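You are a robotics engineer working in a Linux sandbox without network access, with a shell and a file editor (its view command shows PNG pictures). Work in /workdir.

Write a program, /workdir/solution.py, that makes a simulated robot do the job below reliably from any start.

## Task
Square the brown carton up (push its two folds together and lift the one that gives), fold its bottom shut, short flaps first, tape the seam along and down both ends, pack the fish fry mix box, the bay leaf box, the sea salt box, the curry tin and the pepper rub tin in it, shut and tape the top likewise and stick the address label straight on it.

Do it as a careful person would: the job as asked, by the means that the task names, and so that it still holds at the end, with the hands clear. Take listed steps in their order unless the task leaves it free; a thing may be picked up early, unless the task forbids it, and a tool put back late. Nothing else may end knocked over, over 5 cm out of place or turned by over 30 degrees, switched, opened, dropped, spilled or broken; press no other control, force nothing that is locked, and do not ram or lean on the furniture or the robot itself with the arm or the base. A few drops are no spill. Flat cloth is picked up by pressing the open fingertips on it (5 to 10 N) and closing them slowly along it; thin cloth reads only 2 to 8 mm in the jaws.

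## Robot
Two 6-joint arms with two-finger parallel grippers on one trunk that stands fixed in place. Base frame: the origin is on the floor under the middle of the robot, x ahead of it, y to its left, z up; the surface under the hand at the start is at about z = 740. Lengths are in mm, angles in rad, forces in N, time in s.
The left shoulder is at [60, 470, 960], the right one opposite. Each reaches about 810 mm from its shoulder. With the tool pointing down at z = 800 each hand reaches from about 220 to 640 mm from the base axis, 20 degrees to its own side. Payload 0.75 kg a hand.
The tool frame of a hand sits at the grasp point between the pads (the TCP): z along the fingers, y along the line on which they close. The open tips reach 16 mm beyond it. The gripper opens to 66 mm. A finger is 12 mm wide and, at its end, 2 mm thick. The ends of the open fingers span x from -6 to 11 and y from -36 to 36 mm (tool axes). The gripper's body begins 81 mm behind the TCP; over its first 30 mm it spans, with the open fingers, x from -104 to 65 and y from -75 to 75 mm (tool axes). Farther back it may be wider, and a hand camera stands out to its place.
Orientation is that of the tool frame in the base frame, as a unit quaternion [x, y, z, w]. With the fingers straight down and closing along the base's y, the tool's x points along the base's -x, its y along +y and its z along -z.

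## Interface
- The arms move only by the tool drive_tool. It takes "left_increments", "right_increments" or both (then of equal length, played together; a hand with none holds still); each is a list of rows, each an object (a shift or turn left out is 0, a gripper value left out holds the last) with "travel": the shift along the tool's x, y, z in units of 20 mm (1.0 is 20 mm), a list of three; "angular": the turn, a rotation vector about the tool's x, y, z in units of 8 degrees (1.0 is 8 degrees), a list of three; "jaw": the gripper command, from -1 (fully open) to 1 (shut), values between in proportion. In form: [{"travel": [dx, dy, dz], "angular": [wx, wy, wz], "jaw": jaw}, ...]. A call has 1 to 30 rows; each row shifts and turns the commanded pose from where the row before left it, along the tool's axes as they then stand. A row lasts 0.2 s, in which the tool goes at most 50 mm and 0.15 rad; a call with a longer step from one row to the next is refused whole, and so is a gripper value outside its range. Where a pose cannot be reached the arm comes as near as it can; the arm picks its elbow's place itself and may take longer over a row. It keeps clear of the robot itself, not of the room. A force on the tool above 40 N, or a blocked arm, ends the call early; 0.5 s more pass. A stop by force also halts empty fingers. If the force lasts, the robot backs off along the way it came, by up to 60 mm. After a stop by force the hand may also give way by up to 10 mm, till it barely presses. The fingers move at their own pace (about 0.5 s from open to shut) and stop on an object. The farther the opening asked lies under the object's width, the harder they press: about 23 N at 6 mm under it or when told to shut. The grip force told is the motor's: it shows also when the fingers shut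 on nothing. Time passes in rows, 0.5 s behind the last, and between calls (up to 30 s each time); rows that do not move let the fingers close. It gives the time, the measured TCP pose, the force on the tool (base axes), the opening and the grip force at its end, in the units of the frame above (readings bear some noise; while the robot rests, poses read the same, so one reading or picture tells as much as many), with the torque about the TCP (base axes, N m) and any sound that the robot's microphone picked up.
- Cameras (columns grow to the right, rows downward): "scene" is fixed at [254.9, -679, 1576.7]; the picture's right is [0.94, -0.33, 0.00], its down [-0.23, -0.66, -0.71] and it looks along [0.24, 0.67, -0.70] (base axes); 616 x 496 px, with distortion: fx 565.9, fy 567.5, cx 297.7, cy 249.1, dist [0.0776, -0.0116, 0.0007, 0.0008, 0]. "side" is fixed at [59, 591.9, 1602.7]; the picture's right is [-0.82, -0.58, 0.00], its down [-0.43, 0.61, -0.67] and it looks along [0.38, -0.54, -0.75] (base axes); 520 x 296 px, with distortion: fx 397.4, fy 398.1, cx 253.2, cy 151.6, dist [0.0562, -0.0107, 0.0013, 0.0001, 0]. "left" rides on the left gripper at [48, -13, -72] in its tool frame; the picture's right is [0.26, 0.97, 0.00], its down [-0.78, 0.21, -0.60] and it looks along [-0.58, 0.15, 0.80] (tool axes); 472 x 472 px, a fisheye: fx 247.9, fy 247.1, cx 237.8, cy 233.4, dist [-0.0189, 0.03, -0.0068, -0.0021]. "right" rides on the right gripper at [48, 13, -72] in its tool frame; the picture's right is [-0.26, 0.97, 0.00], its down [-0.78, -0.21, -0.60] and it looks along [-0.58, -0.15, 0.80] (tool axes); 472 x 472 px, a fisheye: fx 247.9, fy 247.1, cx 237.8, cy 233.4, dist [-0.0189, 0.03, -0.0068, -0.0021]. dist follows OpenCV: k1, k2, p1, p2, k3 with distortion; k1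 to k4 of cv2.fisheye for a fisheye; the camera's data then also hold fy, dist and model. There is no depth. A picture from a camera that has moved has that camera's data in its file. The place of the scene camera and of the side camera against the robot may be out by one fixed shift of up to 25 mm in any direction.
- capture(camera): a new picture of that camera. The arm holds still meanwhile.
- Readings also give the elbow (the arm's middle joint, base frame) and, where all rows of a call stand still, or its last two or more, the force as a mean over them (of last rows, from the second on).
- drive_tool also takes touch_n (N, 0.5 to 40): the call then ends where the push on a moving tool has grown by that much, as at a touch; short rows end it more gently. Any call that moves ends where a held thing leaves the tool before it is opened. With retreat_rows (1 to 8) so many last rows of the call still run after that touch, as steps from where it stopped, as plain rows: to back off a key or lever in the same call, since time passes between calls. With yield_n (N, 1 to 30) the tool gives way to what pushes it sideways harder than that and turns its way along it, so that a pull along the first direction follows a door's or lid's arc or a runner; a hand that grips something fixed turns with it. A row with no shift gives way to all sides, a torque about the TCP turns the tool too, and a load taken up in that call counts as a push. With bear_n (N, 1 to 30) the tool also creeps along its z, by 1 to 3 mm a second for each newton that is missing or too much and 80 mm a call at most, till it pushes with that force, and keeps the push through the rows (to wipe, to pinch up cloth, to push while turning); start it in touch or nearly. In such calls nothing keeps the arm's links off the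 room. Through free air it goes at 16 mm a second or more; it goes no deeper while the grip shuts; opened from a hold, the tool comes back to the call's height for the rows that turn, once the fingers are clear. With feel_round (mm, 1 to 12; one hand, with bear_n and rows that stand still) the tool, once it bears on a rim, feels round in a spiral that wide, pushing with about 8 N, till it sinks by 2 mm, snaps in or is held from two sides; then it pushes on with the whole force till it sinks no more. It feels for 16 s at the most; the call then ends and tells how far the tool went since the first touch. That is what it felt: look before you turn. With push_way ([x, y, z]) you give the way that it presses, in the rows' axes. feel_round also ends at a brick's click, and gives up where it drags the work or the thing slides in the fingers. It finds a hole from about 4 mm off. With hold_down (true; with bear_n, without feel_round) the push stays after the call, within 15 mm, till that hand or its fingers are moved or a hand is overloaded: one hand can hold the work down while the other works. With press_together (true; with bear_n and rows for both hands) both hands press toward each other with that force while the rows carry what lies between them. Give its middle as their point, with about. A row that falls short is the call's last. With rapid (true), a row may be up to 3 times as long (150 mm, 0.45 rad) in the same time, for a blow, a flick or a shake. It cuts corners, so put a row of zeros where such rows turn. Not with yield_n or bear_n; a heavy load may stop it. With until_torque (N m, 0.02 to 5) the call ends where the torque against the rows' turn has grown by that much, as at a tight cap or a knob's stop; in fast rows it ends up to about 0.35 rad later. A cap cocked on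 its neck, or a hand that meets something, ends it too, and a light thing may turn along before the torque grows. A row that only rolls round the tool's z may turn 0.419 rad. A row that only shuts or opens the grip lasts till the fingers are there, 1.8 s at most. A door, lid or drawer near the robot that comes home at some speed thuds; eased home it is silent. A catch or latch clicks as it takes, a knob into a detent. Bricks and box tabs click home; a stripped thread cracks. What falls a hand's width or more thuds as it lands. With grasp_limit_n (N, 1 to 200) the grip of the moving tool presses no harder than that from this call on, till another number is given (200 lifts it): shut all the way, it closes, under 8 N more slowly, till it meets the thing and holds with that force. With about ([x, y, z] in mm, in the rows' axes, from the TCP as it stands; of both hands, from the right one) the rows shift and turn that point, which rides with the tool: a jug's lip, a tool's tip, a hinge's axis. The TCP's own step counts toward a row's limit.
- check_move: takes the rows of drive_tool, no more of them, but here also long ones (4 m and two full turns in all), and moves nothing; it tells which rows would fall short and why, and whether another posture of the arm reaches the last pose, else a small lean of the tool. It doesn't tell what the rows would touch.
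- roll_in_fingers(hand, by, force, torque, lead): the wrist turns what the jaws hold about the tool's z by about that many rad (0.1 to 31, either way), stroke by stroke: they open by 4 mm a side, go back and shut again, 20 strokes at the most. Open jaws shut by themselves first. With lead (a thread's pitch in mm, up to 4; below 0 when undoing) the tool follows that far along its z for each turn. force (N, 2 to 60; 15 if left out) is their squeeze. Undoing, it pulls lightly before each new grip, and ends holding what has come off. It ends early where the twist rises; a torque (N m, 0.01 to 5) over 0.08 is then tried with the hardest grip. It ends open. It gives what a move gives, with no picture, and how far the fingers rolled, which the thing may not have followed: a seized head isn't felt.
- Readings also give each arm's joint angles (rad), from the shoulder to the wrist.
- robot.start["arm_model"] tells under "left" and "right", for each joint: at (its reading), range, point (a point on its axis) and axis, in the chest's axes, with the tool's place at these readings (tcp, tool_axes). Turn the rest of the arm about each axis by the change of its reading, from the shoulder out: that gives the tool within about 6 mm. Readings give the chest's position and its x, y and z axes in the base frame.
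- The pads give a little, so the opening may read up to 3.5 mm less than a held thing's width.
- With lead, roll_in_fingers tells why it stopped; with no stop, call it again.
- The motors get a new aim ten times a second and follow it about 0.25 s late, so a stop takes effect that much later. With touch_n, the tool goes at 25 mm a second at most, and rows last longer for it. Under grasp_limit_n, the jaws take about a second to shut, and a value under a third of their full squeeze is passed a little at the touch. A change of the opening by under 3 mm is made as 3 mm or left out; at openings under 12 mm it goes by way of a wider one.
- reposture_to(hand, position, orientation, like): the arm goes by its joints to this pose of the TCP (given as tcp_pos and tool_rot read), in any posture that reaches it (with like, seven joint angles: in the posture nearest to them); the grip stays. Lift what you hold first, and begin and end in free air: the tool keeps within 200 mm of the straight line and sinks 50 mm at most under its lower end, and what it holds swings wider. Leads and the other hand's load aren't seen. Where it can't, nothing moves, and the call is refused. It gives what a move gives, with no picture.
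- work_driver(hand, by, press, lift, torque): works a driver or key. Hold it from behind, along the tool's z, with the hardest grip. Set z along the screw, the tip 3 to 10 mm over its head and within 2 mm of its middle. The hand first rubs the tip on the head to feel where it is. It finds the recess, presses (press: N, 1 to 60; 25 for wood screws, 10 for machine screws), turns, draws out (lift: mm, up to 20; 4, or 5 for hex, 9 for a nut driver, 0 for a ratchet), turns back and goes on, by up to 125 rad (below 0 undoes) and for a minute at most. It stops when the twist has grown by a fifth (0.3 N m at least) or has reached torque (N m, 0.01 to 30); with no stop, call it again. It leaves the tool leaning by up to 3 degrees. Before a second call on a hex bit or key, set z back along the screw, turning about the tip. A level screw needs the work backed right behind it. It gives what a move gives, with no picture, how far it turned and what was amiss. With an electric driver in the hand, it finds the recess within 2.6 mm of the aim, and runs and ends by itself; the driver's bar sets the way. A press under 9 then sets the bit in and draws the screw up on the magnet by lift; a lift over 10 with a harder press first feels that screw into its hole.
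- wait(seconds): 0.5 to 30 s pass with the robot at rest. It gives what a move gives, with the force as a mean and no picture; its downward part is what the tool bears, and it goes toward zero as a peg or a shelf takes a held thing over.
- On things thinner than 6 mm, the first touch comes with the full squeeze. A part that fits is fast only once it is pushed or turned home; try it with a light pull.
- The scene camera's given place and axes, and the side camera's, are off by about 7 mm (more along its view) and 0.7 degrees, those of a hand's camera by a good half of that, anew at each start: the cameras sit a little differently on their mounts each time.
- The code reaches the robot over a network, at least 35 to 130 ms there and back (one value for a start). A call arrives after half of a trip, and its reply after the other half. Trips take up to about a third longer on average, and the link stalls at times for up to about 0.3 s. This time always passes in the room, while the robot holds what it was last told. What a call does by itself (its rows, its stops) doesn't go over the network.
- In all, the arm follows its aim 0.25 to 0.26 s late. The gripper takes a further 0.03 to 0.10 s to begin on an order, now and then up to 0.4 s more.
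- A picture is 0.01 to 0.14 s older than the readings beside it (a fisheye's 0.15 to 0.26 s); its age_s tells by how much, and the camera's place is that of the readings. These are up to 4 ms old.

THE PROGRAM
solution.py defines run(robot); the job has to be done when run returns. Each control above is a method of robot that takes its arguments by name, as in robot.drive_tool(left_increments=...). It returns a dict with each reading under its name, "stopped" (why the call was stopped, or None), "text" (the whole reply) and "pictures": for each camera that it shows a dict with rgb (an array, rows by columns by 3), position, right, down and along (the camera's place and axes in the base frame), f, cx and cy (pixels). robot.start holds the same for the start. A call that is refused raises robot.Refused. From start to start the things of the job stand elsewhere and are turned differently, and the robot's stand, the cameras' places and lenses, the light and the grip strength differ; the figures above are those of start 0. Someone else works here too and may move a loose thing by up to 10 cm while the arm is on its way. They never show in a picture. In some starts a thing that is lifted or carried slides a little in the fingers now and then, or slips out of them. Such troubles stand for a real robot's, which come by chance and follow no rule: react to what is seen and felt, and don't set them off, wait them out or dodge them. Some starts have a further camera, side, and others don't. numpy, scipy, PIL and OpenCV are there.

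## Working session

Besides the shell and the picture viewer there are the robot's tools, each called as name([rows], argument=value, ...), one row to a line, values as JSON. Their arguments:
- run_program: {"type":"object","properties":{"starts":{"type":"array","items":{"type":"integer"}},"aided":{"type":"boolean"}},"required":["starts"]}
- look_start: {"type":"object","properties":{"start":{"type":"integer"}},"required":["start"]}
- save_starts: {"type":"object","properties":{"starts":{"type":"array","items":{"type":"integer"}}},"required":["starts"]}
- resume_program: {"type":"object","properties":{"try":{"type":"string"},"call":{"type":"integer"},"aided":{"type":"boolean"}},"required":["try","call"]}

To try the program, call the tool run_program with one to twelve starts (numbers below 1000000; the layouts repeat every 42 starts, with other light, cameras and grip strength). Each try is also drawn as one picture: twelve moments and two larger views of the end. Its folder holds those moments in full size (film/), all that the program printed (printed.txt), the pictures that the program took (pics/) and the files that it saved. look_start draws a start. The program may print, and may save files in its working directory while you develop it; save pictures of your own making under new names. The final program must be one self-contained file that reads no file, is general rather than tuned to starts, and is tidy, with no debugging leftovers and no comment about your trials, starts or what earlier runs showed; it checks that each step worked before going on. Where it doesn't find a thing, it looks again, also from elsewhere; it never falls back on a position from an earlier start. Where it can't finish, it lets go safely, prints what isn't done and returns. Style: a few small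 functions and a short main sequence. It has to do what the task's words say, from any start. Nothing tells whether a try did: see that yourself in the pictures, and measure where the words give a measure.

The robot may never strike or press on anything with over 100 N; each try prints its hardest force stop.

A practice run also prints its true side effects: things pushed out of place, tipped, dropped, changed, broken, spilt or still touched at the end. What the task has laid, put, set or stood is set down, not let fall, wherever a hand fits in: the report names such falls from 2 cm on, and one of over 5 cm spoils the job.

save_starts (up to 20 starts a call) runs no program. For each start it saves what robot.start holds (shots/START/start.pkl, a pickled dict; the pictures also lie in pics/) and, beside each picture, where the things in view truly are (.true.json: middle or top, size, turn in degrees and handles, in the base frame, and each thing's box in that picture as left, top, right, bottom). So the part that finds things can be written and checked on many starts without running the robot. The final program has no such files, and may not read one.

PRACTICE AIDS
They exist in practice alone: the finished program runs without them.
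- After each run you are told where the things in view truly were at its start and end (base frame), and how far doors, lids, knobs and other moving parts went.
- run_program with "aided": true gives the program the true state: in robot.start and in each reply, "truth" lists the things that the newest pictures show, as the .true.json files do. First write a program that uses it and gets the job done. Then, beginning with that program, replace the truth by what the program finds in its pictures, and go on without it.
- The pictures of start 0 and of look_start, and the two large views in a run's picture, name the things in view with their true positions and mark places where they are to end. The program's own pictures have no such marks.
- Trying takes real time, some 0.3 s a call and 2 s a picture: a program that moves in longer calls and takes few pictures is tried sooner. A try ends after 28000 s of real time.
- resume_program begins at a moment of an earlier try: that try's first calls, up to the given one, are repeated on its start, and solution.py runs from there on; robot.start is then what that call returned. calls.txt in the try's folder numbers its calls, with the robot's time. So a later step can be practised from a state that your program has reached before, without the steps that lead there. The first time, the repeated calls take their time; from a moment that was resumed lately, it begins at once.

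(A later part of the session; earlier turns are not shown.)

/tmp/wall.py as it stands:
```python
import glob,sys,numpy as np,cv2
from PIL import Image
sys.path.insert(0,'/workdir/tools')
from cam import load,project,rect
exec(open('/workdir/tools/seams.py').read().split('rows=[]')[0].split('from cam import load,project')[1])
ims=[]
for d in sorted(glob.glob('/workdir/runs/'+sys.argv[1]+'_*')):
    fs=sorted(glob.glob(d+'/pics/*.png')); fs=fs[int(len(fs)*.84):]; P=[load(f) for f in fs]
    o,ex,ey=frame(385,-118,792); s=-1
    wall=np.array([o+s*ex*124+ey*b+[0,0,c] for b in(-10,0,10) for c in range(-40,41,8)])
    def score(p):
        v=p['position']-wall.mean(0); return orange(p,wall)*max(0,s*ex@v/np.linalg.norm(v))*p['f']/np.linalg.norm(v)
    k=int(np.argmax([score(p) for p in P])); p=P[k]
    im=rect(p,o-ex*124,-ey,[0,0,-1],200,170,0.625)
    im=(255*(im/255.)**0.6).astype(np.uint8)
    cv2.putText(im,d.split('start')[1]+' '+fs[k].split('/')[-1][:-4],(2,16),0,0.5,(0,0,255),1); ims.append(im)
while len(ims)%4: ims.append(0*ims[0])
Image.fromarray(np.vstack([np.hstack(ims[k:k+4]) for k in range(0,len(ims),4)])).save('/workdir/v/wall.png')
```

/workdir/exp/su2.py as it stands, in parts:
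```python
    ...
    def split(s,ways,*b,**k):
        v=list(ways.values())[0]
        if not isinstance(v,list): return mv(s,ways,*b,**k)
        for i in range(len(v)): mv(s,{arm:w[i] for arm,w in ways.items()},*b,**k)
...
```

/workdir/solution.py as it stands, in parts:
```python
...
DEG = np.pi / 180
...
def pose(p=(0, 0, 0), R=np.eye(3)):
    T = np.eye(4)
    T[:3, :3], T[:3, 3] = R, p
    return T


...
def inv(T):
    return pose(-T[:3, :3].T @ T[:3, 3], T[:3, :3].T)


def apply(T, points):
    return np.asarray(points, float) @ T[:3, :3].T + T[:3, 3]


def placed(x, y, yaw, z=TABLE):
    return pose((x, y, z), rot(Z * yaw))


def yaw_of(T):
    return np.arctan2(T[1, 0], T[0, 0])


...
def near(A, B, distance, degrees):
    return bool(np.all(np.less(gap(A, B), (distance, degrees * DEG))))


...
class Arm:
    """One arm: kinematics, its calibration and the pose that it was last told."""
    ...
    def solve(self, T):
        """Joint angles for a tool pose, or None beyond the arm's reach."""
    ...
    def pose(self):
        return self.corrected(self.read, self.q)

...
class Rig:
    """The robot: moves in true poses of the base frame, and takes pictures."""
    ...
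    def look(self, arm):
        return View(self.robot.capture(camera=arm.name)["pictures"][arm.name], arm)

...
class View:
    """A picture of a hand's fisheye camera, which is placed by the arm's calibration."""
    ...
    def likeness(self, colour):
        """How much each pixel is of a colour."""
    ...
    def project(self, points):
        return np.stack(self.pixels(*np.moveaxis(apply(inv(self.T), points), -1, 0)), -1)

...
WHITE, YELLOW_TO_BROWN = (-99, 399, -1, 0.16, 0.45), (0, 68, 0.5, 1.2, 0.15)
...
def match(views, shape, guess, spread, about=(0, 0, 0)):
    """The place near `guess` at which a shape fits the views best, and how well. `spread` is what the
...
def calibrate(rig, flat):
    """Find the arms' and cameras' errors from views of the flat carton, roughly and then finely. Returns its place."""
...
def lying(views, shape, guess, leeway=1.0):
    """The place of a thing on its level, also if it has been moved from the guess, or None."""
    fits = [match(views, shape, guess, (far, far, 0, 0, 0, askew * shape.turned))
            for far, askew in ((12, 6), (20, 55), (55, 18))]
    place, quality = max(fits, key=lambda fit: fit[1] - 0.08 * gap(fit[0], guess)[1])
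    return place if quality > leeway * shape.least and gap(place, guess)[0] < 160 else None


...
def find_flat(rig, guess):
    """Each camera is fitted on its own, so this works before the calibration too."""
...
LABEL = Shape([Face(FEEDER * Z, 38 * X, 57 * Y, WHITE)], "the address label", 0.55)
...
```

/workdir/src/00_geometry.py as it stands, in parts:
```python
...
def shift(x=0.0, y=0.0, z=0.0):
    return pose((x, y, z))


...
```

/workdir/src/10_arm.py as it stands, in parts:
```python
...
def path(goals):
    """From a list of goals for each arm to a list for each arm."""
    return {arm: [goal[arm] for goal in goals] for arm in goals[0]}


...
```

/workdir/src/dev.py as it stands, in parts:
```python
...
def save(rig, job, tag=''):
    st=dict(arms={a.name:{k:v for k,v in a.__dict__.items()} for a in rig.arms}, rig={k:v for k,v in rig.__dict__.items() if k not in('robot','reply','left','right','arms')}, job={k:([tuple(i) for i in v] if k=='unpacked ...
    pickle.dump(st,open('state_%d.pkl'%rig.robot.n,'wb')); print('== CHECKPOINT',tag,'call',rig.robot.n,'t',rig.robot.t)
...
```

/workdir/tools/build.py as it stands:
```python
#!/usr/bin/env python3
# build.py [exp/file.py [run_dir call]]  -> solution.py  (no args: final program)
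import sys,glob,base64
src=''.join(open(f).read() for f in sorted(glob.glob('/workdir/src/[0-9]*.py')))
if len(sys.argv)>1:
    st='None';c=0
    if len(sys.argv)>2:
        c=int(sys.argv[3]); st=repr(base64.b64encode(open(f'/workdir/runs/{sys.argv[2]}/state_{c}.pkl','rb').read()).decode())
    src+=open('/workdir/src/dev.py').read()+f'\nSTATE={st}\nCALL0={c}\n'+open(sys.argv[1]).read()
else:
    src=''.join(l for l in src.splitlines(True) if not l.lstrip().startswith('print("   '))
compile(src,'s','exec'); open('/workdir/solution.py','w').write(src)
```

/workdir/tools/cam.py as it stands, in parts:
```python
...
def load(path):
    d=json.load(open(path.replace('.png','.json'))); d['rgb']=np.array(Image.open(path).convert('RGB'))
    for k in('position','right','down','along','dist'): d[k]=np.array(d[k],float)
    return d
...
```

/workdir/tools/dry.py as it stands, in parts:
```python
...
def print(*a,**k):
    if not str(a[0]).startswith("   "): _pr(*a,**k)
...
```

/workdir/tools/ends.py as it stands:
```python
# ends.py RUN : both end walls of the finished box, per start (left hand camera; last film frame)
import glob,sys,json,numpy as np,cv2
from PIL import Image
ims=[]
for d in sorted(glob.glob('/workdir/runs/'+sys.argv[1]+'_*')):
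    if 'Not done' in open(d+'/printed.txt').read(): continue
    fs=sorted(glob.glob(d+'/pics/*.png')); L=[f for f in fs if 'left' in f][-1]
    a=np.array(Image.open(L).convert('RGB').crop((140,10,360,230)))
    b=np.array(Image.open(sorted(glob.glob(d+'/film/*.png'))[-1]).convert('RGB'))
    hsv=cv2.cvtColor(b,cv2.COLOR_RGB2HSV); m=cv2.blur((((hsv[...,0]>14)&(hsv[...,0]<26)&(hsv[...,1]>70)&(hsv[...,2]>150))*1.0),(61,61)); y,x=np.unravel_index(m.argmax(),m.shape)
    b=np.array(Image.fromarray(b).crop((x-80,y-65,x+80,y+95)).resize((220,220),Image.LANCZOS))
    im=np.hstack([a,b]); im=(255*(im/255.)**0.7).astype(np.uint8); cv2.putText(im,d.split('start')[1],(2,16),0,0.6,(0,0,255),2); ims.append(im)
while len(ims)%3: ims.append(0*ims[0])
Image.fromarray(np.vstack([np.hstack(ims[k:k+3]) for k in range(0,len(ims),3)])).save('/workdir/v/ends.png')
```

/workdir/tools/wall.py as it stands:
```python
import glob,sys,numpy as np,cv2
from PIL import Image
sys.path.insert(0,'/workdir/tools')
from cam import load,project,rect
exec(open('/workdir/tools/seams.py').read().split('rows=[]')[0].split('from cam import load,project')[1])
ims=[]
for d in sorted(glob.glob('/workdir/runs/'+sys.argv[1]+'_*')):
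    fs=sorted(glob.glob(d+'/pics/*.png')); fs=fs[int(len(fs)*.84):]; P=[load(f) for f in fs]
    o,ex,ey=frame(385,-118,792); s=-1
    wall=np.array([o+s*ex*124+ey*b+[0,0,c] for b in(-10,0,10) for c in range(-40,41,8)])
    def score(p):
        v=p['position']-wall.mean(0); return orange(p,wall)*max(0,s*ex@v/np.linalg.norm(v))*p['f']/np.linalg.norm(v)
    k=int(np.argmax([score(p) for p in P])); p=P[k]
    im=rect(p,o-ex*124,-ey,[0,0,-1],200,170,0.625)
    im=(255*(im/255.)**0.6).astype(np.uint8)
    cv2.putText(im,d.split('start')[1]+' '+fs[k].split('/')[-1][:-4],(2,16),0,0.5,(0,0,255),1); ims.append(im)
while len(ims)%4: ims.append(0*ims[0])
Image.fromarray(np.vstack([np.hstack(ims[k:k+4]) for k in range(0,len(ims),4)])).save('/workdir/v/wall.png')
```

View /workdir/v/a.png

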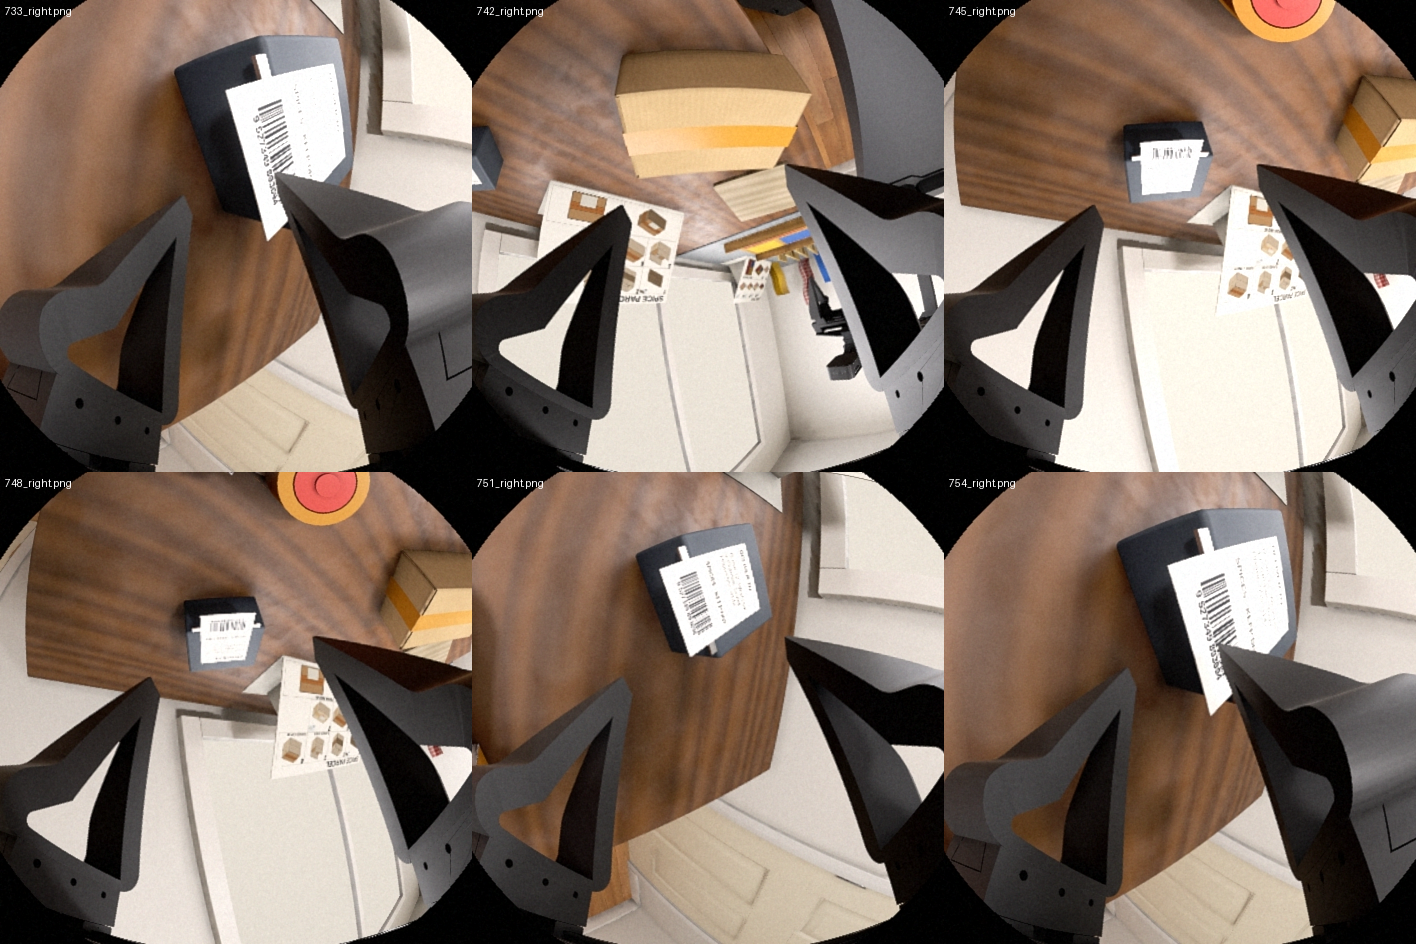

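```bash
cd /workdir && ls src; cat src/20_*.py | head -90; cat src/25_match.py; sed -n '/^def calibrate/,$p' src/30_*.py; cat runs/138_start445/pics/754_right.json | head -c 600; ls runs/138_start445/pics | head -50 | grep png | tr '\n' ' '
```

```text
00_geometry.py
10_arm.py
20_vision.py
25_match.py
30_calibrate.py
35_find.py
40_square.py
45_flaps.py
48_carry.py
50_gun.py
60_pack.py
70_label.py
90_main.py
dev.py

# ---------------------------------------------------------------- pictures

class View:
    """A picture of a hand's fisheye camera, which is placed by the arm's calibration."""

    def __init__(self, picture, arm):
        self.rgb, self.read, self.q = np.asarray(picture["rgb"]), arm.read, arm.q
        axes = np.column_stack([picture[key] for key in ("right", "down", "along")])
        self.given = self.T = pose(picture["position"], Rotation.from_matrix(axes).as_matrix())
        self.focal = np.float32([picture["f"], picture["fy"]])
        self.centre, self.dist = np.float32([picture["cx"], picture["cy"]]), np.float32(picture["dist"][:4])
        clear = self.inside(np.moveaxis(np.indices(self.rgb.shape[1::-1]), 0, -1)).T & ~self.fingers(arm.opening)
        self.tones, self.colours = np.dstack([np.log(self.smooth() + 0.04), clear]), {}
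        self.recalibrate(arm)

    def smooth(self):
        return cv2.GaussianBlur(self.rgb.astype(np.float32) / 255, (0, 0), 0.7)

    def fingers(self, opening):
        """The pixels that the hand's own fingers hide."""
        finger = np.vstack([np.linspace((x, y, 18), (4 * x - 12, 8 * y + 2, -58), 12) for x in (-4, 12) for y in (-1, 4)])
        hidden = np.zeros(self.rgb.shape[:2], np.uint8)
        for side in 1, -1:
            points = (np.maximum(finger, (-99, -1, -99)) + (0, opening / 2, 0)) * (1, side, 1)
            cv2.fillConvexPoly(hidden, cv2.convexHull(self.project(apply(self.read, points)).astype(np.int32)), 1)
        return cv2.dilate(hidden, np.ones((9, 9))) > 0

    def likeness(self, colour):
        """How much each pixel is of a colour."""
        if colour not in self.colours:
            hue, saturation, value = cv2.split(cv2.cvtColor(self.smooth(), cv2.COLOR_RGB2HSV))
            hue = (hue + 60) % 360 - 60
            margins = (np.minimum(hue - colour[0], colour[1] - hue) / 7, (value - colour[4]) / 0.15,
                       np.minimum(saturation - colour[2], colour[3] - saturation) / 0.14)
            self.colours[colour] = np.clip(np.min(margins, axis=0) + 0.5, 0, 1)
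        return self.colours[colour]

    def recalibrate(self, arm):
        self.tool = arm.corrected(self.read, self.q)
        self.T = self.tool @ inv(self.read) @ self.given @ pose(arm.terms[-6:-3], rot(arm.terms[-3:]))

    def moved(self, T):
        view = copy(self)
        view.T = T
        return view

    def pixels(self, x, y, z):
        """Columns and rows of points in the camera's frame."""
        r = np.sqrt(x * x + y * y) + 1e-6
        t = np.arctan2(r, z)
        k, t2 = self.dist, np.minimum(t, 1.2) ** 2
        scale = np.minimum(t, 1.5) * (1 + t2 * (k[0] + t2 * (k[1] + t2 * (k[2] + t2 * k[3])))) / r
        return x * scale * self.focal[0] + self.centre[0], y * scale * self.focal[1] + self.centre[1]

    def project(self, points):
        return np.stack(self.pixels(*np.moveaxis(apply(inv(self.T), points), -1, 0)), -1)

    def inside(self, pixels):
        ok = ((pixels >= 3) & (pixels < np.array(self.rgb.shape[1::-1]) - 3)).all(-1)
        return ok & (np.linalg.norm(pixels - self.centre, axis=-1) < 252)

    def on_level(self, point, z):
        """Where the line of sight through a point meets a level."""
        ray = point - self.T[:3, 3]
        return point + ray * (z - point[2]) / ray[2]


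def sample(image, pixels):
    """Values of an image at pixels given in an array of two or three dimensions."""
    grid = np.asarray(pixels, np.float32).reshape(len(pixels), -1, 2)
    return cv2.remap(image, grid, None, cv2.INTER_LINEAR).reshape(pixels.shape[:-1] + image.shape[2:])


# ---------------------------------------------------------------- fitting shapes to pictures

# Colours: least and greatest hue (degrees), least and greatest saturation, least brightness.
CARD, ORANGE, RED = (29, 52, 0.2, 1.2, 0.1), (22, 47, 0.58, 1.2, 0.25), (-25, 14, 0.27, 1.2, 0.15)
YELLOW, GREEN, BLUE = (38, 68, 0.27, 1.2, 0.2), (70, 160, 0.13, 1.2, 0.08), (185, 250, 0.13, 1.2, 0.2)
WHITE, YELLOW_TO_BROWN = (-99, 399, -1, 0.16, 0.45), (0, 68, 0.5, 1.2, 0.15)
RANDOM = np.random.default_rng(0)

Face = namedtuple("Face", "centre u v colour round", defaults=(False,))


def block(centre, size, colour):
    a, b, c = np.diag(size) / 2
    return [Face(centre + s * w, u, v, colour) for u, v, w in ((a, b, c), (b, c, a), (c, a, b)) for s in (1, -1)]


def drum(centre, radius, height, colour):
    ends = [Face(centre + s * height / 2 * Z, radius * X, radius * Y, colour, True) for s in (1, -1)]
    outward = [rot(Z * angle * DEG)[:, 0] * radius for angle in range(0, 360, 20)]
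    return ends + [Face(centre + 0.99 * out, 0.18 * np.cross(Z, out), height / 2 * Z, colour) for out in outward]


class Shape:
    """Flat faces of known colours, the least fit at which they count as seen, the faces whose edges tell,
    and whether it shows how the thing is turned."""

    def __init__(self, faces, name, least, part=None, turned=True):
        self.name, self.least, self.turned = name, least, turned
        self.centre, self.u, self.v, _, self.round = (np.array(values) for values in zip(*faces))
        self.colours = sorted({face.colour for face in faces})
        self.paint = np.array([self.colours.index(face.colour) for face in faces] + [-1])
        self.normal = np.array([unit(np.cross(face.u, face.v)) for face in faces])
        points, tangents = [], []
        for k in part or range(len(faces)):
            centre, u, v, _, is_round = faces[k]
            corners = [u + v, v - u, -u - v, u - v]
            if is_round:
                corners = [u * np.cos(angle) + v * np.sin(angle) for angle in np.arange(0, 360, 12) * DEG]
            for a, b in zip(corners, corners[1:] + corners[:1]):
                count = int(np.linalg.norm(b - a) / 4) + 1
                points += list(centre + a + np.outer(np.arange(count) + 0.5, b - a) / count)
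                tangents += [b - a] * count
        self.points, self.tangents = np.array(points), np.array(tangents)

    def hit(self, eye, points):
        """The face that a ray from the eye through each point meets first (-1: none), and how far along it."""
        rays = points - eye
        along = ((self.centre - eye) * self.normal).sum(1) / (rays @ self.normal.T + 1e-9)
        at = eye + along[..., None] * rays[:, None] - self.centre
        a, b = (((at * axis).sum(-1) / (axis * axis).sum(-1)) ** 2 for axis in (self.u, self.v))
        along[(np.where(self.round, a + b, np.maximum(a, b)) > 1) | (along <= 0)] = 99
        return np.where(along.min(1) < 99, along.argmin(1), -1), along.min(1)

    def probes(self, view, place, reach):
        """Pairs of points to both sides of the edges in view, and the colour that each should show."""
        eye = apply(inv(place), view.T[:3, 3])
        chosen = RANDOM.choice(len(self.points), 900)
        points = self.points[chosen]
        across = np.cross(self.tangents[chosen], points - eye)
        pixel = np.linalg.norm(points - eye, axis=1) / view.focal[0]
        half = 0.8 * pixel + RANDOM.random(len(points)) * np.maximum(reach, 1.4 * pixel)
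        across *= (half / np.linalg.norm(across, axis=1))[:, None]
        (a, near), (b, far) = self.hit(eye, points + across), self.hit(eye, points - across)
        unlike = (self.paint[a] != self.paint[b]) | (abs((self.normal[a] * self.normal[b]).sum(1)) < 0.85)
        ok = (a != b) & (unlike | (abs(near - far) > 0.1)) & (self.hit(eye, points)[1] > 1 - 4 / np.linalg.norm(eye))
        ok = np.flatnonzero(ok)[:260]
        return np.stack([points + across, points - across])[:, ok], self.paint[np.stack([a, b])[:, ok]]


def evidence(view, shape, probes, places):
    """For each place of a shape: how well its edges show in a view, summed, and how many of them are in sight."""
    def sides(image):
        return [cv2.remap(image, *grid, cv2.INTER_LINEAR) for grid in grids]

    points, paint = probes
    cameras = np.float32(inv(view.T) @ places)[:, :3].transpose(1, 0, 2)
    grids = [view.pixels(*(cameras @ np.float32(np.c_[side, np.ones(len(side))].T))) for side in points]
    first, second = sides(view.tones)
    red, green, blue, _ = cv2.split(cv2.absdiff(first, second))
    score = np.minimum(2 * np.maximum(np.maximum(red, green), blue), 0.6)
    for k, colour in enumerate(shape.colours):
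        sign = ((paint[0] == k) * 1.0 - (paint[1] == k)) / np.maximum((paint >= 0).sum(0), 1)
        score += np.subtract(*sides(view.likeness(colour))) * np.float32(sign)
    clear = first[..., 3] * second[..., 3]
    return (score * clear).sum(1), clear.sum(1)


def fit_of(views, shape, places, reach=0.0):
    """How well a shape fits the views at each of some places that lie close together (0 to 1.6)."""
    probes = [shape.probes(view, places[0], reach) for view in views]
    found = [(*evidence(view, shape, p, places), p[1].shape[1]) for view, p in zip(views, probes) if p[1].size]
    return sum(f[0] for f in found) / (1 + sum(0.5 * f[1] + 0.5 * f[2] for f in found)) + np.zeros(len(places))


def match(views, shape, guess, spread, about=(0, 0, 0)):
    """The place near `guess` at which a shape fits the views best, and how well. `spread` is what the
    guess may be out by, as shifts (mm) and turns (degrees) about a point of the shape."""
    def places(steps):
        T = np.tile(np.eye(4), (len(steps), 1, 1))
        T[:, :3, :3] = Rotation.from_rotvec(steps[:, 3:] * spread[3:] * DEG).as_matrix()
        T[:, :3, 3] = steps[:, :3] * spread[:3] + about - T[:, :3, :3] @ about
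        return guess @ T

    spread, mean, scatter, size = np.array(spread), np.zeros(6), np.eye(6), np.ptp(shape.points, axis=0).max()
    for count in (2500, 1000, 600, 400, 300, 300, 300, 300, 300, 300, 300, 300):
        steps = mean + RANDOM.normal(size=(count, 6)) @ scatter * (spread > 0)
        steps[0] = mean
        moved = places(steps[:40])[:, :3] @ np.c_[shape.points[::25], np.ones(len(shape.points[::25]))].T
        reach = np.sqrt(moved.var(0).sum(0).mean())
        best = steps[np.argsort(0.004 * (steps ** 2).sum(1) - fit_of(views, shape, places(steps), min(reach, size / 4)))[:20]]
        mean = best.mean(0)
        scatter = np.linalg.cholesky(1.5 * np.cov(best.T) + 0.06 * scatter.T @ scatter + 1e-9 * np.eye(6)).T
        if reach < 0.5:
            break
    return places(mean[None])[0], fit_of(views, shape, places(mean[None]))[0]
def calibrate(rig, flat):
    """Find the arms' and cameras' errors from views of the flat carton, roughly and then finely. Returns its place."""
    views = [pair for poses in zip(*[calibration_poses(arm, flat[:3, 3]) for arm in rig.arms])
             for pair in views_from(rig, dict(zip(rig.arms, poses))).items()]
    flat = agree(rig, views, [rough_sight(view, flat) for _, view in views], flat, 3)
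    for arm, view in views:
        view.recalibrate(arm)
    return agree(rig, views, [sight_flat(view, flat, 12) for _, view in views], flat, 5)
{"position": [592.2, -433.6, 879.4], "right": [0.6446, 0.2607, 0.7187], "down": [0.0373, -0.9497, 0.311], "along": [0.7636, -0.1737, -0.6218], "f": 247.9, "cx": 237.8, "cy": 233.4, "fy": 247.1, "dist": [-0.0189, 0.03, -0.0068, -0.0021], "model": "fisheye", "age_s": 0.162}000_left.png 000_right.png 000_scene.png 000_side.png 003_left.png 004_right.png 008_left.png 009_right.png 012_left.png 013_right.png 017_left.png 018_right.png 023_left.png 024_right.png 029_left.png 030_right.png 034_left.png 035_right.png 038_left.png 039_right.png 043_left.png 044_right.png 048_left.png 049_right.png 053_right.png 
```

```bash
cd /workdir && grep -n "capture" runs/138_start445/calls.txt | head -22 | tr '\n' ';' | cut -c1-500; echo; cat > tools/replay_label.py <<'EOF'
import os; os.environ['OMP_NUM_THREADS']=os.environ['OPENBLAS_NUM_THREADS']='1'
import sys,glob,json,pickle
from PIL import Image
exec(open('/workdir/solution.py').read())
st=pickle.load(open('/workdir/shots/0/start.pkl','rb'))
def mount(n):
    p=st['pictures'][n]; a=Arm(n,1 if n=='left' else -1,st)
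    return inv(a.read)@pose(p['position'],Rotation.from_matrix(np.column_stack([p[k] for k in('right','down','along')])).as_matrix())
M={n:mount(n) for n in('left','right')}
def view(f,arm,opening=66):
    p=json.load(open(f[:-3]+'json')); p['rgb']=np.array(Image.open(f).convert('RGB'))
    C=pose(p['position'],Rotation.from_matrix(np.column_stack([p[k] for k in('right','down','along')])).as_matrix())
    arm.read=C@inv(M[arm.name]); arm.q=arm.solve(arm.read); arm.opening=opening
    return View(p,arm)
def rig_of(d):
    rig=Rig(SimpleNamespace(start=st)); Q={a.name:[f for f in sorted(glob.glob(d+'/pics/*_%s.png'%a.name))[1:]] for a in rig.arms}
    rig.swing=lambda *a,**k:None; rig.rest=lambda:None; rig.look=lambda arm:view(Q[arm.name].pop(0),arm)
    calibrate(rig,find_flat(rig,placed(400,-100,-90*DEG))); return rig
def fmt(T): return T is not None and '(%.0f %.0f %.1f)'%(T[0,3],T[1,3],yaw_of(T)/DEG)
EOF
cat > /tmp/a.py <<'EOF'
exec(open('/workdir/tools/replay_label.py').read())
d='/workdir/runs/138_start445'; rig=rig_of(d); R=rig.right; print(R.terms[-6:])
V=[view(d+'/pics/%d_right.png'%n,R,o) for n,o in((745,66),(748,66),(751,66),(754,36))]
g=lying(V[:2],LABEL,placed(720,-414,-60*DEG)); print('find',fmt(g))
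p=lying([V[2]],LABEL,g,0.8); print('far',fmt(p),match([V[2]],LABEL,p,(4,4,0,0,0,2))[1])
for far,askew in((4,2),(12,6),(20,55),(55,18)):
    T,q=match([V[3]],LABEL,p,(far,far,0,0,0,askew)); print('close',fmt(T),round(q,2))
T,q=match([V[3]],LABEL,p,(8,8,8,0,0,4)); print('close z free',fmt(T),T[2,3],round(q,2))
T,q=match(V[2:],LABEL,p,(8,8,0,0,0,4)); print('both',fmt(T),round(q,2))
T,q=match(V,LABEL,p,(8,8,8,0,0,4)); print('all z free',fmt(T),T[2,3],round(q,2))
ims=[]
for v in V[2:]:
    im=v.rgb.copy(); im[v.tones[...,3]<.5]//=2
    for x,y in v.project(apply(p,LABEL.points)).astype(int): cv2.circle(im,(x,y),1,(255,0,0),-1)
    ims.append(im)
ims.append(np.dstack([255*V[3].likeness(WHITE)]*3).astype(np.uint8))
Image.fromarray(np.hstack(ims)).save('/workdir/v/a.png')
EOF
time python3 /tmp/a.py
```

```text
3:3 4.3 s capture;4:4 4.5 s capture;7:7 11.8 s capture;8:8 11.9 s capture;11:11 15.4 s capture;12:12 15.6 s capture;15:15 18.6 s capture;16:16 18.7 s capture;20:20 29.5 s capture;21:21 29.7 s capture;25:25 38.6 s capture;26:26 38.8 s capture;29:29 42.6 s capture;30:30 42.8 s capture;33:33 46.7 s capture;34:34 46.8 s capture;37:37 52.1 s capture;38:38 52.2 s capture;41:41 56.3 s capture;42:42 56.4 s capture;45:45 73.3 s capture;48:48 76.5 s capture;

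[ 1.99032451 -0.61248246  4.61287901 -0.00845721  0.00768964  0.00785263]
find (731 -414 -56.8)
far (734 -412 -56.7) 1.0038894414901733
close (734 -412 -56.2) 0.83
close (741 -382 -56.5) 0.87
close (741 -382 -56.2) 0.83
close (741 -382 -56.3) 0.8
close z free (715 -402 -56.1) 750.5751696618572 0.96
both (734 -412 -56.5) 0.89
all z free (734 -412 -56.4) 740.0101939921518 0.82
real	0m12.869s
user	0m13.268s
sys	0m0.881s
```

View /workdir/v/a.png

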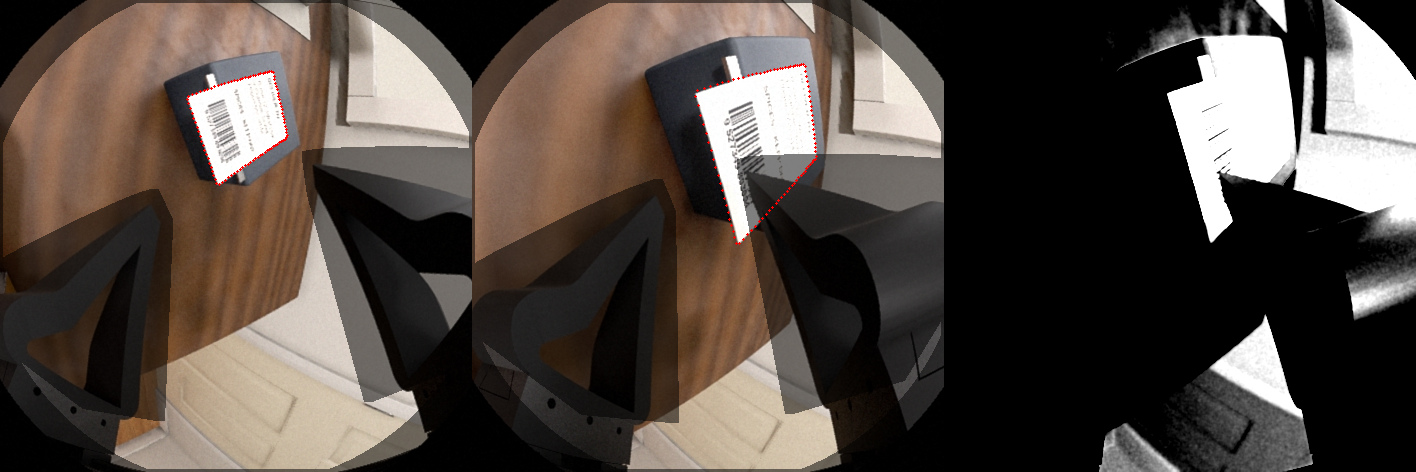

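```bash
cd /workdir && cmp solution.py final_138.py && echo same; cat src/35_find.py; cat tools/replay_label.py
```

```text
same


# ---------------------------------------------------------------- finding things

BOTTOM_UP, TOP_UP, TRAY = TABLE + 135.5, TABLE + 52.5, TABLE + 12
OPEN, CREASED, FOLDED, SHUT = (0, 0, 0, 0), (38, 38, 0, 0), (87, 87, 48, 48), (90, 90, 90, 90)
FLAT = Shape([Face(np.array([0, 0, 10.0]), 205 * X, 134 * Y, CARD)], "the flat carton", 0.5)
GUN = Shape(drum((33, 10, 30), 54, 48, ORANGE) + block((-90, -16.5, 29), (127, 22, 22), RED)
            + [Face(np.array([33, 10, 55.5]), 36.5 * X, 36.5 * Y, RED, True)], "the tape gun", 0.62)


def on_flap(hinge, out, angle, radius):
    """Point on a flap's outer face, and its normal, when it is folded in by `angle`."""
    normal = out * np.cos(angle) + Z * np.sin(angle)
    return hinge + radius * (Z * np.cos(angle) - out * np.sin(angle)) + 2 * normal, normal


def box_shape(box, angles, part=None):
    """Four walls down to the table and their flaps (left, right, near, far), folded in by `angles`."""
    walls, flaps, foot = [], [], TABLE - box[2, 3]
    for out, angle in zip((X, -X, Y, -Y), angles):
        along, (half, width, hinge) = np.cross(Z, out), (124, 89, 46.5) if out[0] else (89, 124, 50.5)
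        middle, normal = on_flap((half - 2) * out + hinge * Z, out, angle * DEG, 42.5)
        walls.append(Face(half * out + (hinge + foot) / 2 * Z, width * along, (hinge - foot) / 2 * Z, CARD))
        flaps.append(Face(middle, (width - 3) * along, 42.5 * np.cross(normal, along), CARD))
    return Shape(walls + flaps, "the box", 0.3, part)


def views_from(rig, goals):
    """Pictures by the open hands from those of the goals that they can reach."""
    goals = {arm: T for arm, T in goals.items() if arm.slack(T) > 0.1}
    if goals:
        rig.swing(goals, {arm: 66 for arm in goals})
        rig.rest()
    return {arm: rig.look(arm) for arm in goals}


def looks(rig, target, arms):
    """Pictures of a place by the given hands, each time from elsewhere."""
    def vantage(arm, back, aside, up):
        poses = [gaze(target + (-back - k, (aside - k) * arm.side, up), target, np.pi, 0.17) for k in (0, 50, 100, 150)]
        return max(poses, key=lambda T: arm.slack(T) > 0.1)

    for offsets in (100, 250, 290), (170, 220, 330), (60, 150, 400):
        views = views_from(rig, {arm: vantage(arm, *offsets) for arm in arms})
        if views:
            yield list(views.values())


def lying(views, shape, guess, leeway=1.0):
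    """The place of a thing on its level, also if it has been moved from the guess, or None."""
    fits = [match(views, shape, guess, (far, far, 0, 0, 0, askew * shape.turned))
            for far, askew in ((12, 6), (20, 55), (55, 18))]
    place, quality = max(fits, key=lambda fit: fit[1] - 0.08 * gap(fit[0], guess)[1])
    return place if quality > leeway * shape.least and gap(place, guess)[0] < 160 else None


def find(rig, shape, guess, arms):
    """Look till a thing is seen where it was expected, or has been seen from two places."""
    earlier = []
    for views in looks(rig, guess[:3, 3], arms):
        place = lying(earlier + views, shape, guess)
        if place is not None and (earlier or near(place, guess, 6, 2.5)):
            return place
        earlier, guess = ([], guess) if place is None else (views, place)
    raise Failed(f"{shape.name} is not found")


def find_box(rig, guess, flaps, arms=None):
    return find(rig, box_shape(guess, flaps), guess, arms or rig.arms)


def check_flaps(rig, guess, flaps, raised, arms):
    """Find the box, each of whose long flaps must fit clearly better at its angle than at `raised`."""
    def fit(k, angle):
        places = np.array([box @ shift(*offset) for offset in RANDOM.normal(0, 3, (60, 3))])
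        return fit_of(views, box_shape(box, (*flaps[:k], angle, *flaps[k + 1:]), [4 + k]), places, 2).max()

    for views in looks(rig, guess[:3, 3], arms):
        box = lying(views, box_shape(guess, flaps), guess)
        if box is not None:
            ratio = max(fit(k, raised) / fit(k, flaps[k]) for k in (2, 3))
            print("   flaps", flaps, round(ratio, 2))
            if ratio < 0.85:
                return box
    raise Failed("the flaps are not down")


def find_flat(rig, guess):
    """Each camera is fitted on its own, so this works before the calibration too."""
    for views in looks(rig, guess[:3, 3], rig.arms):
        places = []
        for view in views:
            sight = rough_sight(view, guess)
            if sight:
                T = view.T @ inv(sight[0])
                places.append([*view.on_level(T[:3, 3], TABLE)[:2], yaw_of(T)])
        if places:
            return placed(*np.mean(places, axis=0))
    raise Failed("the flat carton is not found")


def check_still(rig, shape, place, arms):
    """Look from where the hands are whether a thing has been moved while they were on their way."""
    views = [rig.look(arm) for arm in arms]
    _, quality = match(views, shape, place, (4, 4, 0, 0, 0, 2))
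    seen, better = match(views, shape, place, (50, 50, 0, 0, 0, 12))
    print("   still", shape.name, round(quality, 2), round(better, 2), round(gap(seen, place)[0]))
    if better > max(1.3 * quality, shape.least) and not near(seen, place, 24, 11):
        raise Failed(f"{shape.name} has been moved")


def reach_box(rig, box, flaps, goals, openings):
    """Take the hands through goals that end close to the box."""
    rig.swing(goals[0], openings)
    rig.move(path(goals))
    check_still(rig, box_shape(box, flaps), box, goals[0])


def close_in(rig, arm, shape, guess, far, close, opening=66, within=25):
    """Look at a thing from `far` and again from `close` (tool poses in its frame), as it may have been moved."""
    def seen_near(guess, distance, degrees):
        place = lying([rig.look(arm)], shape, guess, 0.8)
        if place is None or not near(place, guess, distance, degrees):
            raise Failed(f"{shape.name} is not where it was seen")
        return place

    rig.swing({arm: guess @ far}, {arm: 66})
    rig.rest()
    place = seen_near(guess, within, 25)
    rig.move({arm: place @ close}, openings={arm: opening})
    rig.settle({arm: place @ close}, 2)
    return seen_near(place, 14, 9)


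def held(rig, arm, shape, hold, spread):
    """The tool's pose in the frame of the thing that it holds, which may have slid from `hold`."""
    place, quality = match([rig.look(arm)], shape, arm.pose @ inv(hold), spread, hold[:3, 3])
    return inv(place) @ arm.pose if quality > 0.55 * shape.least else hold
import os; os.environ['OMP_NUM_THREADS']=os.environ['OPENBLAS_NUM_THREADS']='1'
import sys,glob,json,pickle
from PIL import Image
exec(open('/workdir/solution.py').read())
st=pickle.load(open('/workdir/shots/0/start.pkl','rb'))
def mount(n):
    p=st['pictures'][n]; a=Arm(n,1 if n=='left' else -1,st)
    return inv(a.read)@pose(p['position'],Rotation.from_matrix(np.column_stack([p[k] for k in('right','down','along')])).as_matrix())
M={n:mount(n) for n in('left','right')}
def view(f,arm,opening=66):
    p=json.load(open(f[:-3]+'json')); p['rgb']=np.array(Image.open(f).convert('RGB'))
    C=pose(p['position'],Rotation.from_matrix(np.column_stack([p[k] for k in('right','down','along')])).as_matrix())
    arm.read=C@inv(M[arm.name]); arm.q=arm.solve(arm.read); arm.opening=opening
    return View(p,arm)
def rig_of(d):
    rig=Rig(SimpleNamespace(start=st)); Q={a.name:[f for f in sorted(glob.glob(d+'/pics/*_%s.png'%a.name))[1:]] for a in rig.arms}
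    rig.swing=lambda *a,**k:None; rig.rest=lambda:None; rig.look=lambda arm:view(Q[arm.name].pop(0),arm)
    calibrate(rig,find_flat(rig,placed(400,-100,-90*DEG))); return rig
def fmt(T): return T is not None and '(%.0f %.0f %.1f)'%(T[0,3],T[1,3],yaw_of(T)/DEG)
```

```bash
cd /workdir && grep -n "close_in\|LABEL" src/*.py; cat /tmp/a.py
```

```text
src/35_find.py:120:def close_in(rig, arm, shape, guess, far, close, opening=66, within=25):
src/50_gun.py:38:    gun = close_in(rig, arm, GUN, guess, shift(40 * (grip is TOP_GRIP), 0, 200) @ grip, shift(z=60) @ grip, 56)
src/60_pack.py:90:    goal = close_in(rig, arm, item_shape(item), guess, yaw @ hold @ shift(z=-90), yaw @ hold @ shift(z=-35)) @ yaw @ hold
src/70_label.py:7:LABEL = Shape([Face(FEEDER * Z, 38 * X, 57 * Y, WHITE)], "the address label", 0.55)
src/70_label.py:30:    label = find(rig, LABEL, guess, [arm])
src/70_label.py:32:    label = close_in(rig, arm, LABEL, label, pinching(np.eye(4), grip, 70, 80), pinching(np.eye(4), grip, 32, 2), 36, 60)
src/70_label.py:72:    if not job.peeled or all(lying(views, LABEL, box @ ON_BOX) is None for views in looks(rig, box[:3, 3], rig.arms)):
src/70_label.py:76:    find(rig, LABEL, job.box @ ON_BOX, rig.arms)
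src/70_label.py:81:    if not near(find(rig, LABEL, place, rig.arms), place, 20, 7):
exec(open('/workdir/tools/replay_label.py').read())
d='/workdir/runs/138_start445'; rig=rig_of(d); R=rig.right; print(R.terms[-6:])
V=[view(d+'/pics/%d_right.png'%n,R,o) for n,o in((745,66),(748,66),(751,66),(754,36))]
g=lying(V[:2],LABEL,placed(720,-414,-60*DEG)); print('find',fmt(g))
p=lying([V[2]],LABEL,g,0.8); print('far',fmt(p),match([V[2]],LABEL,p,(4,4,0,0,0,2))[1])
for far,askew in((4,2),(12,6),(20,55),(55,18)):
    T,q=match([V[3]],LABEL,p,(far,far,0,0,0,askew)); print('close',fmt(T),round(q,2))
T,q=match([V[3]],LABEL,p,(8,8,8,0,0,4)); print('close z free',fmt(T),T[2,3],round(q,2))
T,q=match(V[2:],LABEL,p,(8,8,0,0,0,4)); print('both',fmt(T),round(q,2))
T,q=match(V,LABEL,p,(8,8,8,0,0,4)); print('all z free',fmt(T),T[2,3],round(q,2))
ims=[]
for v in V[2:]:
    im=v.rgb.copy(); im[v.tones[...,3]<.5]//=2
    for x,y in v.project(apply(p,LABEL.points)).astype(int): cv2.circle(im,(x,y),1,(255,0,0),-1)
    ims.append(im)
ims.append(np.dstack([255*V[3].likeness(WHITE)]*3).astype(np.uint8))
Image.fromarray(np.hstack(ims)).save('/workdir/v/a.png')
```

```bash
cd /workdir && python3 - <<'E'
p='src/35_find.py'; s=open(p).read()
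old='''        place = lying([rig.look(arm)], shape, guess, 0.8)
        if place is None or not near(place, guess, distance, degrees):
'''
new='''        views = [rig.look(arm)]
        place = lying(views, shape, guess, 0.8)
        if place is not None and not near(place, guess, distance, degrees):  # moved, or only a look-alike beside it
            (_, best), (there, quality) = (match(views, shape, T, (4, 4, 0, 0, 0, 2)) for T in (place, guess))
            place = there if quality > 0.88 * best else None
        if place is None or not near(place, guess, distance, degrees):
'''
assert old in s; open(p,'w').write(s.replace(old,new))
E
python3 tools/build.py; diff final_138.py solution.py; sed -n 20,50p src/70_label.py; ls runs/138_start445/pics | tail -32 | grep png | tr '\n' ' '; ls runs/138_start445/pics/*_right.png | tail -24 | xargs -n1 basename | tr '\n' ' '; tail -20 runs/138_start445/printed.txt
```

```text
793c793,797
<         place = lying([rig.look(arm)], shape, guess, 0.8)
---
>         views = [rig.look(arm)]
>         place = lying(views, shape, guess, 0.8)
>         if place is not None and not near(place, guess, distance, degrees):  # moved, or only a look-alike beside it
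>             (_, best), (there, quality) = (match(views, shape, T, (4, 4, 0, 0, 0, 2)) for T in (place, guess))
>             place = there if quality > 0.88 * best else None
        return min(arm.slack(T) for T in poses + [pinching(place, grip, *step, 27) for step in ((-22, 85), (0, 10), (60, 60))])

    grips = [tool(np.zeros(3), heading((90 + swivel) * DEG), side * Z, (4, 0, 16))
             for swivel in range(-40, 41, 10) for side in (1, -1)]
    return max(grips, key=lambda grip: min(ease(grip), 0.35) + 0.2 * grip[1, 2])


def peel_label(rig, guess, place):
    """Pinch the label's free end and draw it off the feeder. Returns the grip."""
    arm = rig.right
    label = find(rig, LABEL, guess, [arm])
    grip = label_grip(arm, label, place)
    label = close_in(rig, arm, LABEL, label, pinching(np.eye(4), grip, 70, 80), pinching(np.eye(4), grip, 32, 2), 36, 60)
    rig.move({arm: pinching(label, grip)}, 40)
    rig.settle({arm: pinching(label, grip)}, 1)
    rig.grip({arm: 0})
    rig.move({arm: [pinching(label, grip, *step) for step in ((5, 14), (40, 22), (80, 30), (130, 60))]}, 60)
    rig.move({arm: pinching(label, grip, 130, 200)})
    return grip


def lay_label(rig, job, grip):
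    """Lay the hanging label far end first, and draw the lower finger out from under its near end."""
    def at(back, up):
        return pinching(job.box @ ON_BOX, grip, back, up, 27)

    arm = rig.right
    rig.swing({arm: at(-22, 130)})
    seen = lying([rig.look(rig.left)], box_shape(job.box, SHUT), job.box)
    if seen is not None and not near(seen, job.box, 15, 6):
        job.box = seen
704_right.png 707_right.png 710_right.png 713_right.png 720_left.png 721_right.png 724_right.png 727_right.png 730_right.png 733_right.png 741_left.png 742_right.png 745_right.png 748_right.png 751_right.png 754_right.png 662_right.png 665_right.png 669_right.png 672_right.png 680_right.png 683_right.png 686_right.png 689_right.png 692_right.png 701_right.png 704_right.png 707_right.png 710_right.png 713_right.png 721_right.png 724_right.png 727_right.png 730_right.png 733_right.png 742_right.png 745_right.png 748_right.png 751_right.png 754_right.png Trouble in sticking the label on: the address label is not where it was seen
Trouble in sticking the label on: the address label is not where it was seen
Trouble in sticking the label on: the address label is not where it was seen
Trouble in sticking the label on: the address label is not where it was seen
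Trouble in sticking the label on: the address label is not where it was seen
Not done: sticking the label on, putting the tape gun back, checking the label
```

```bash
cd /workdir && cat > /tmp/b.py <<'E'
exec(open('/workdir/tools/replay_label.py').read())
d='/workdir/runs/138_start445'; rig=rig_of(d); R=rig.right
fs=[f for f in sorted(glob.glob(d+'/pics/*_right.png')) if int(os.path.basename(f).split('_')[0])>=745]
g=placed(734,-412,-60*DEG)
V=[view(d+'/pics/%d_right.png'%n,R,66) for n in(745,748,751)]
g=lying(V[:2],LABEL,placed(720,-414,-60*DEG)); p=lying([V[2]],LABEL,g,0.8); print(fmt(p))
for f in fs:
    v=view(f,R,66)
    if v.T[2,3]>900: continue
    v=view(f,R,36)
    place=lying([v],LABEL,p,0.8)
    (_,best),(there,q)=(match([v],LABEL,T,(4,4,0,0,0,2)) for T in(place,p))
    print(os.path.basename(f),round(v.T[2,3]),fmt(place),round(best,2),fmt(there),round(q,2),round(q/best,2),near(there,p,14,9))
    for dx,dy in((30,0),(-30,0),(0,30),(0,-30),(0,60),(0,-60)):
        T,k=match([v],LABEL,p@shift(dx,dy,0),(4,4,0,0,0,2)); print('   wrong guess',dx,dy,round(k/best,2),end='')
    print()
E
timeout 100 python3 /tmp/b.py
```

```text
(734 -412 -56.7)
754_right.png 883 (741 -382 -56.5) 0.84 (734 -411 -56.2) 0.82 0.97 True
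   wrong guess 30 0 0.45   wrong guess -30 0 0.75   wrong guess 0 30 0.66   wrong guess 0 -30 0.39   wrong guess 0 60 0.21   wrong guess 0 -60 0.28
```

```bash
cd /workdir && (python3 tools/ends.py 138 & python3 tools/wall.py 138 & python3 tools/bottoms.py 138 & wait) 2>&1 | tail -20
```

```text
(no output)
```

```bash
cd /workdir && sed -i 's/>=745\]/in(672,692,713,733)]/' /tmp/b.py && timeout 100 python3 /tmp/b.py; python3 -c "import ast;ast.parse(open('solution.py').read())"; cp solution.py final_139.py
```

```text
(734 -412 -56.7)
672_right.png 883 (741 -382 -56.4) 0.83 (734 -411 -56.3) 0.79 0.95 True
   wrong guess 30 0 0.37   wrong guess -30 0 0.77   wrong guess 0 30 0.7   wrong guess 0 -30 0.39   wrong guess 0 60 0.28   wrong guess 0 -60 0.25
692_right.png 883 (742 -382 -56.3) 0.81 (735 -411 -56.1) 0.82 1.0 True
   wrong guess 30 0 0.66   wrong guess -30 0 0.8   wrong guess 0 30 0.8   wrong guess 0 -30 0.33   wrong guess 0 60 0.27   wrong guess 0 -60 0.3
713_right.png 884 (742 -382 -56.7) 0.76 (734 -411 -56.4) 0.85 1.11 True
   wrong guess 30 0 0.52   wrong guess -30 0 0.9   wrong guess 0 30 0.84   wrong guess 0 -30 1.05   wrong guess 0 60 0.26   wrong guess 0 -60 0.39
733_right.png 883 (742 -381 -56.5) 0.81 (735 -411 -56.1) 0.79 0.97 True
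   wrong guess 30 0 0.39   wrong guess -30 0 0.83   wrong guess 0 30 0.73   wrong guess 0 -30 0.45   wrong guess 0 60 0.26   wrong guess 0 -60 0.27
```

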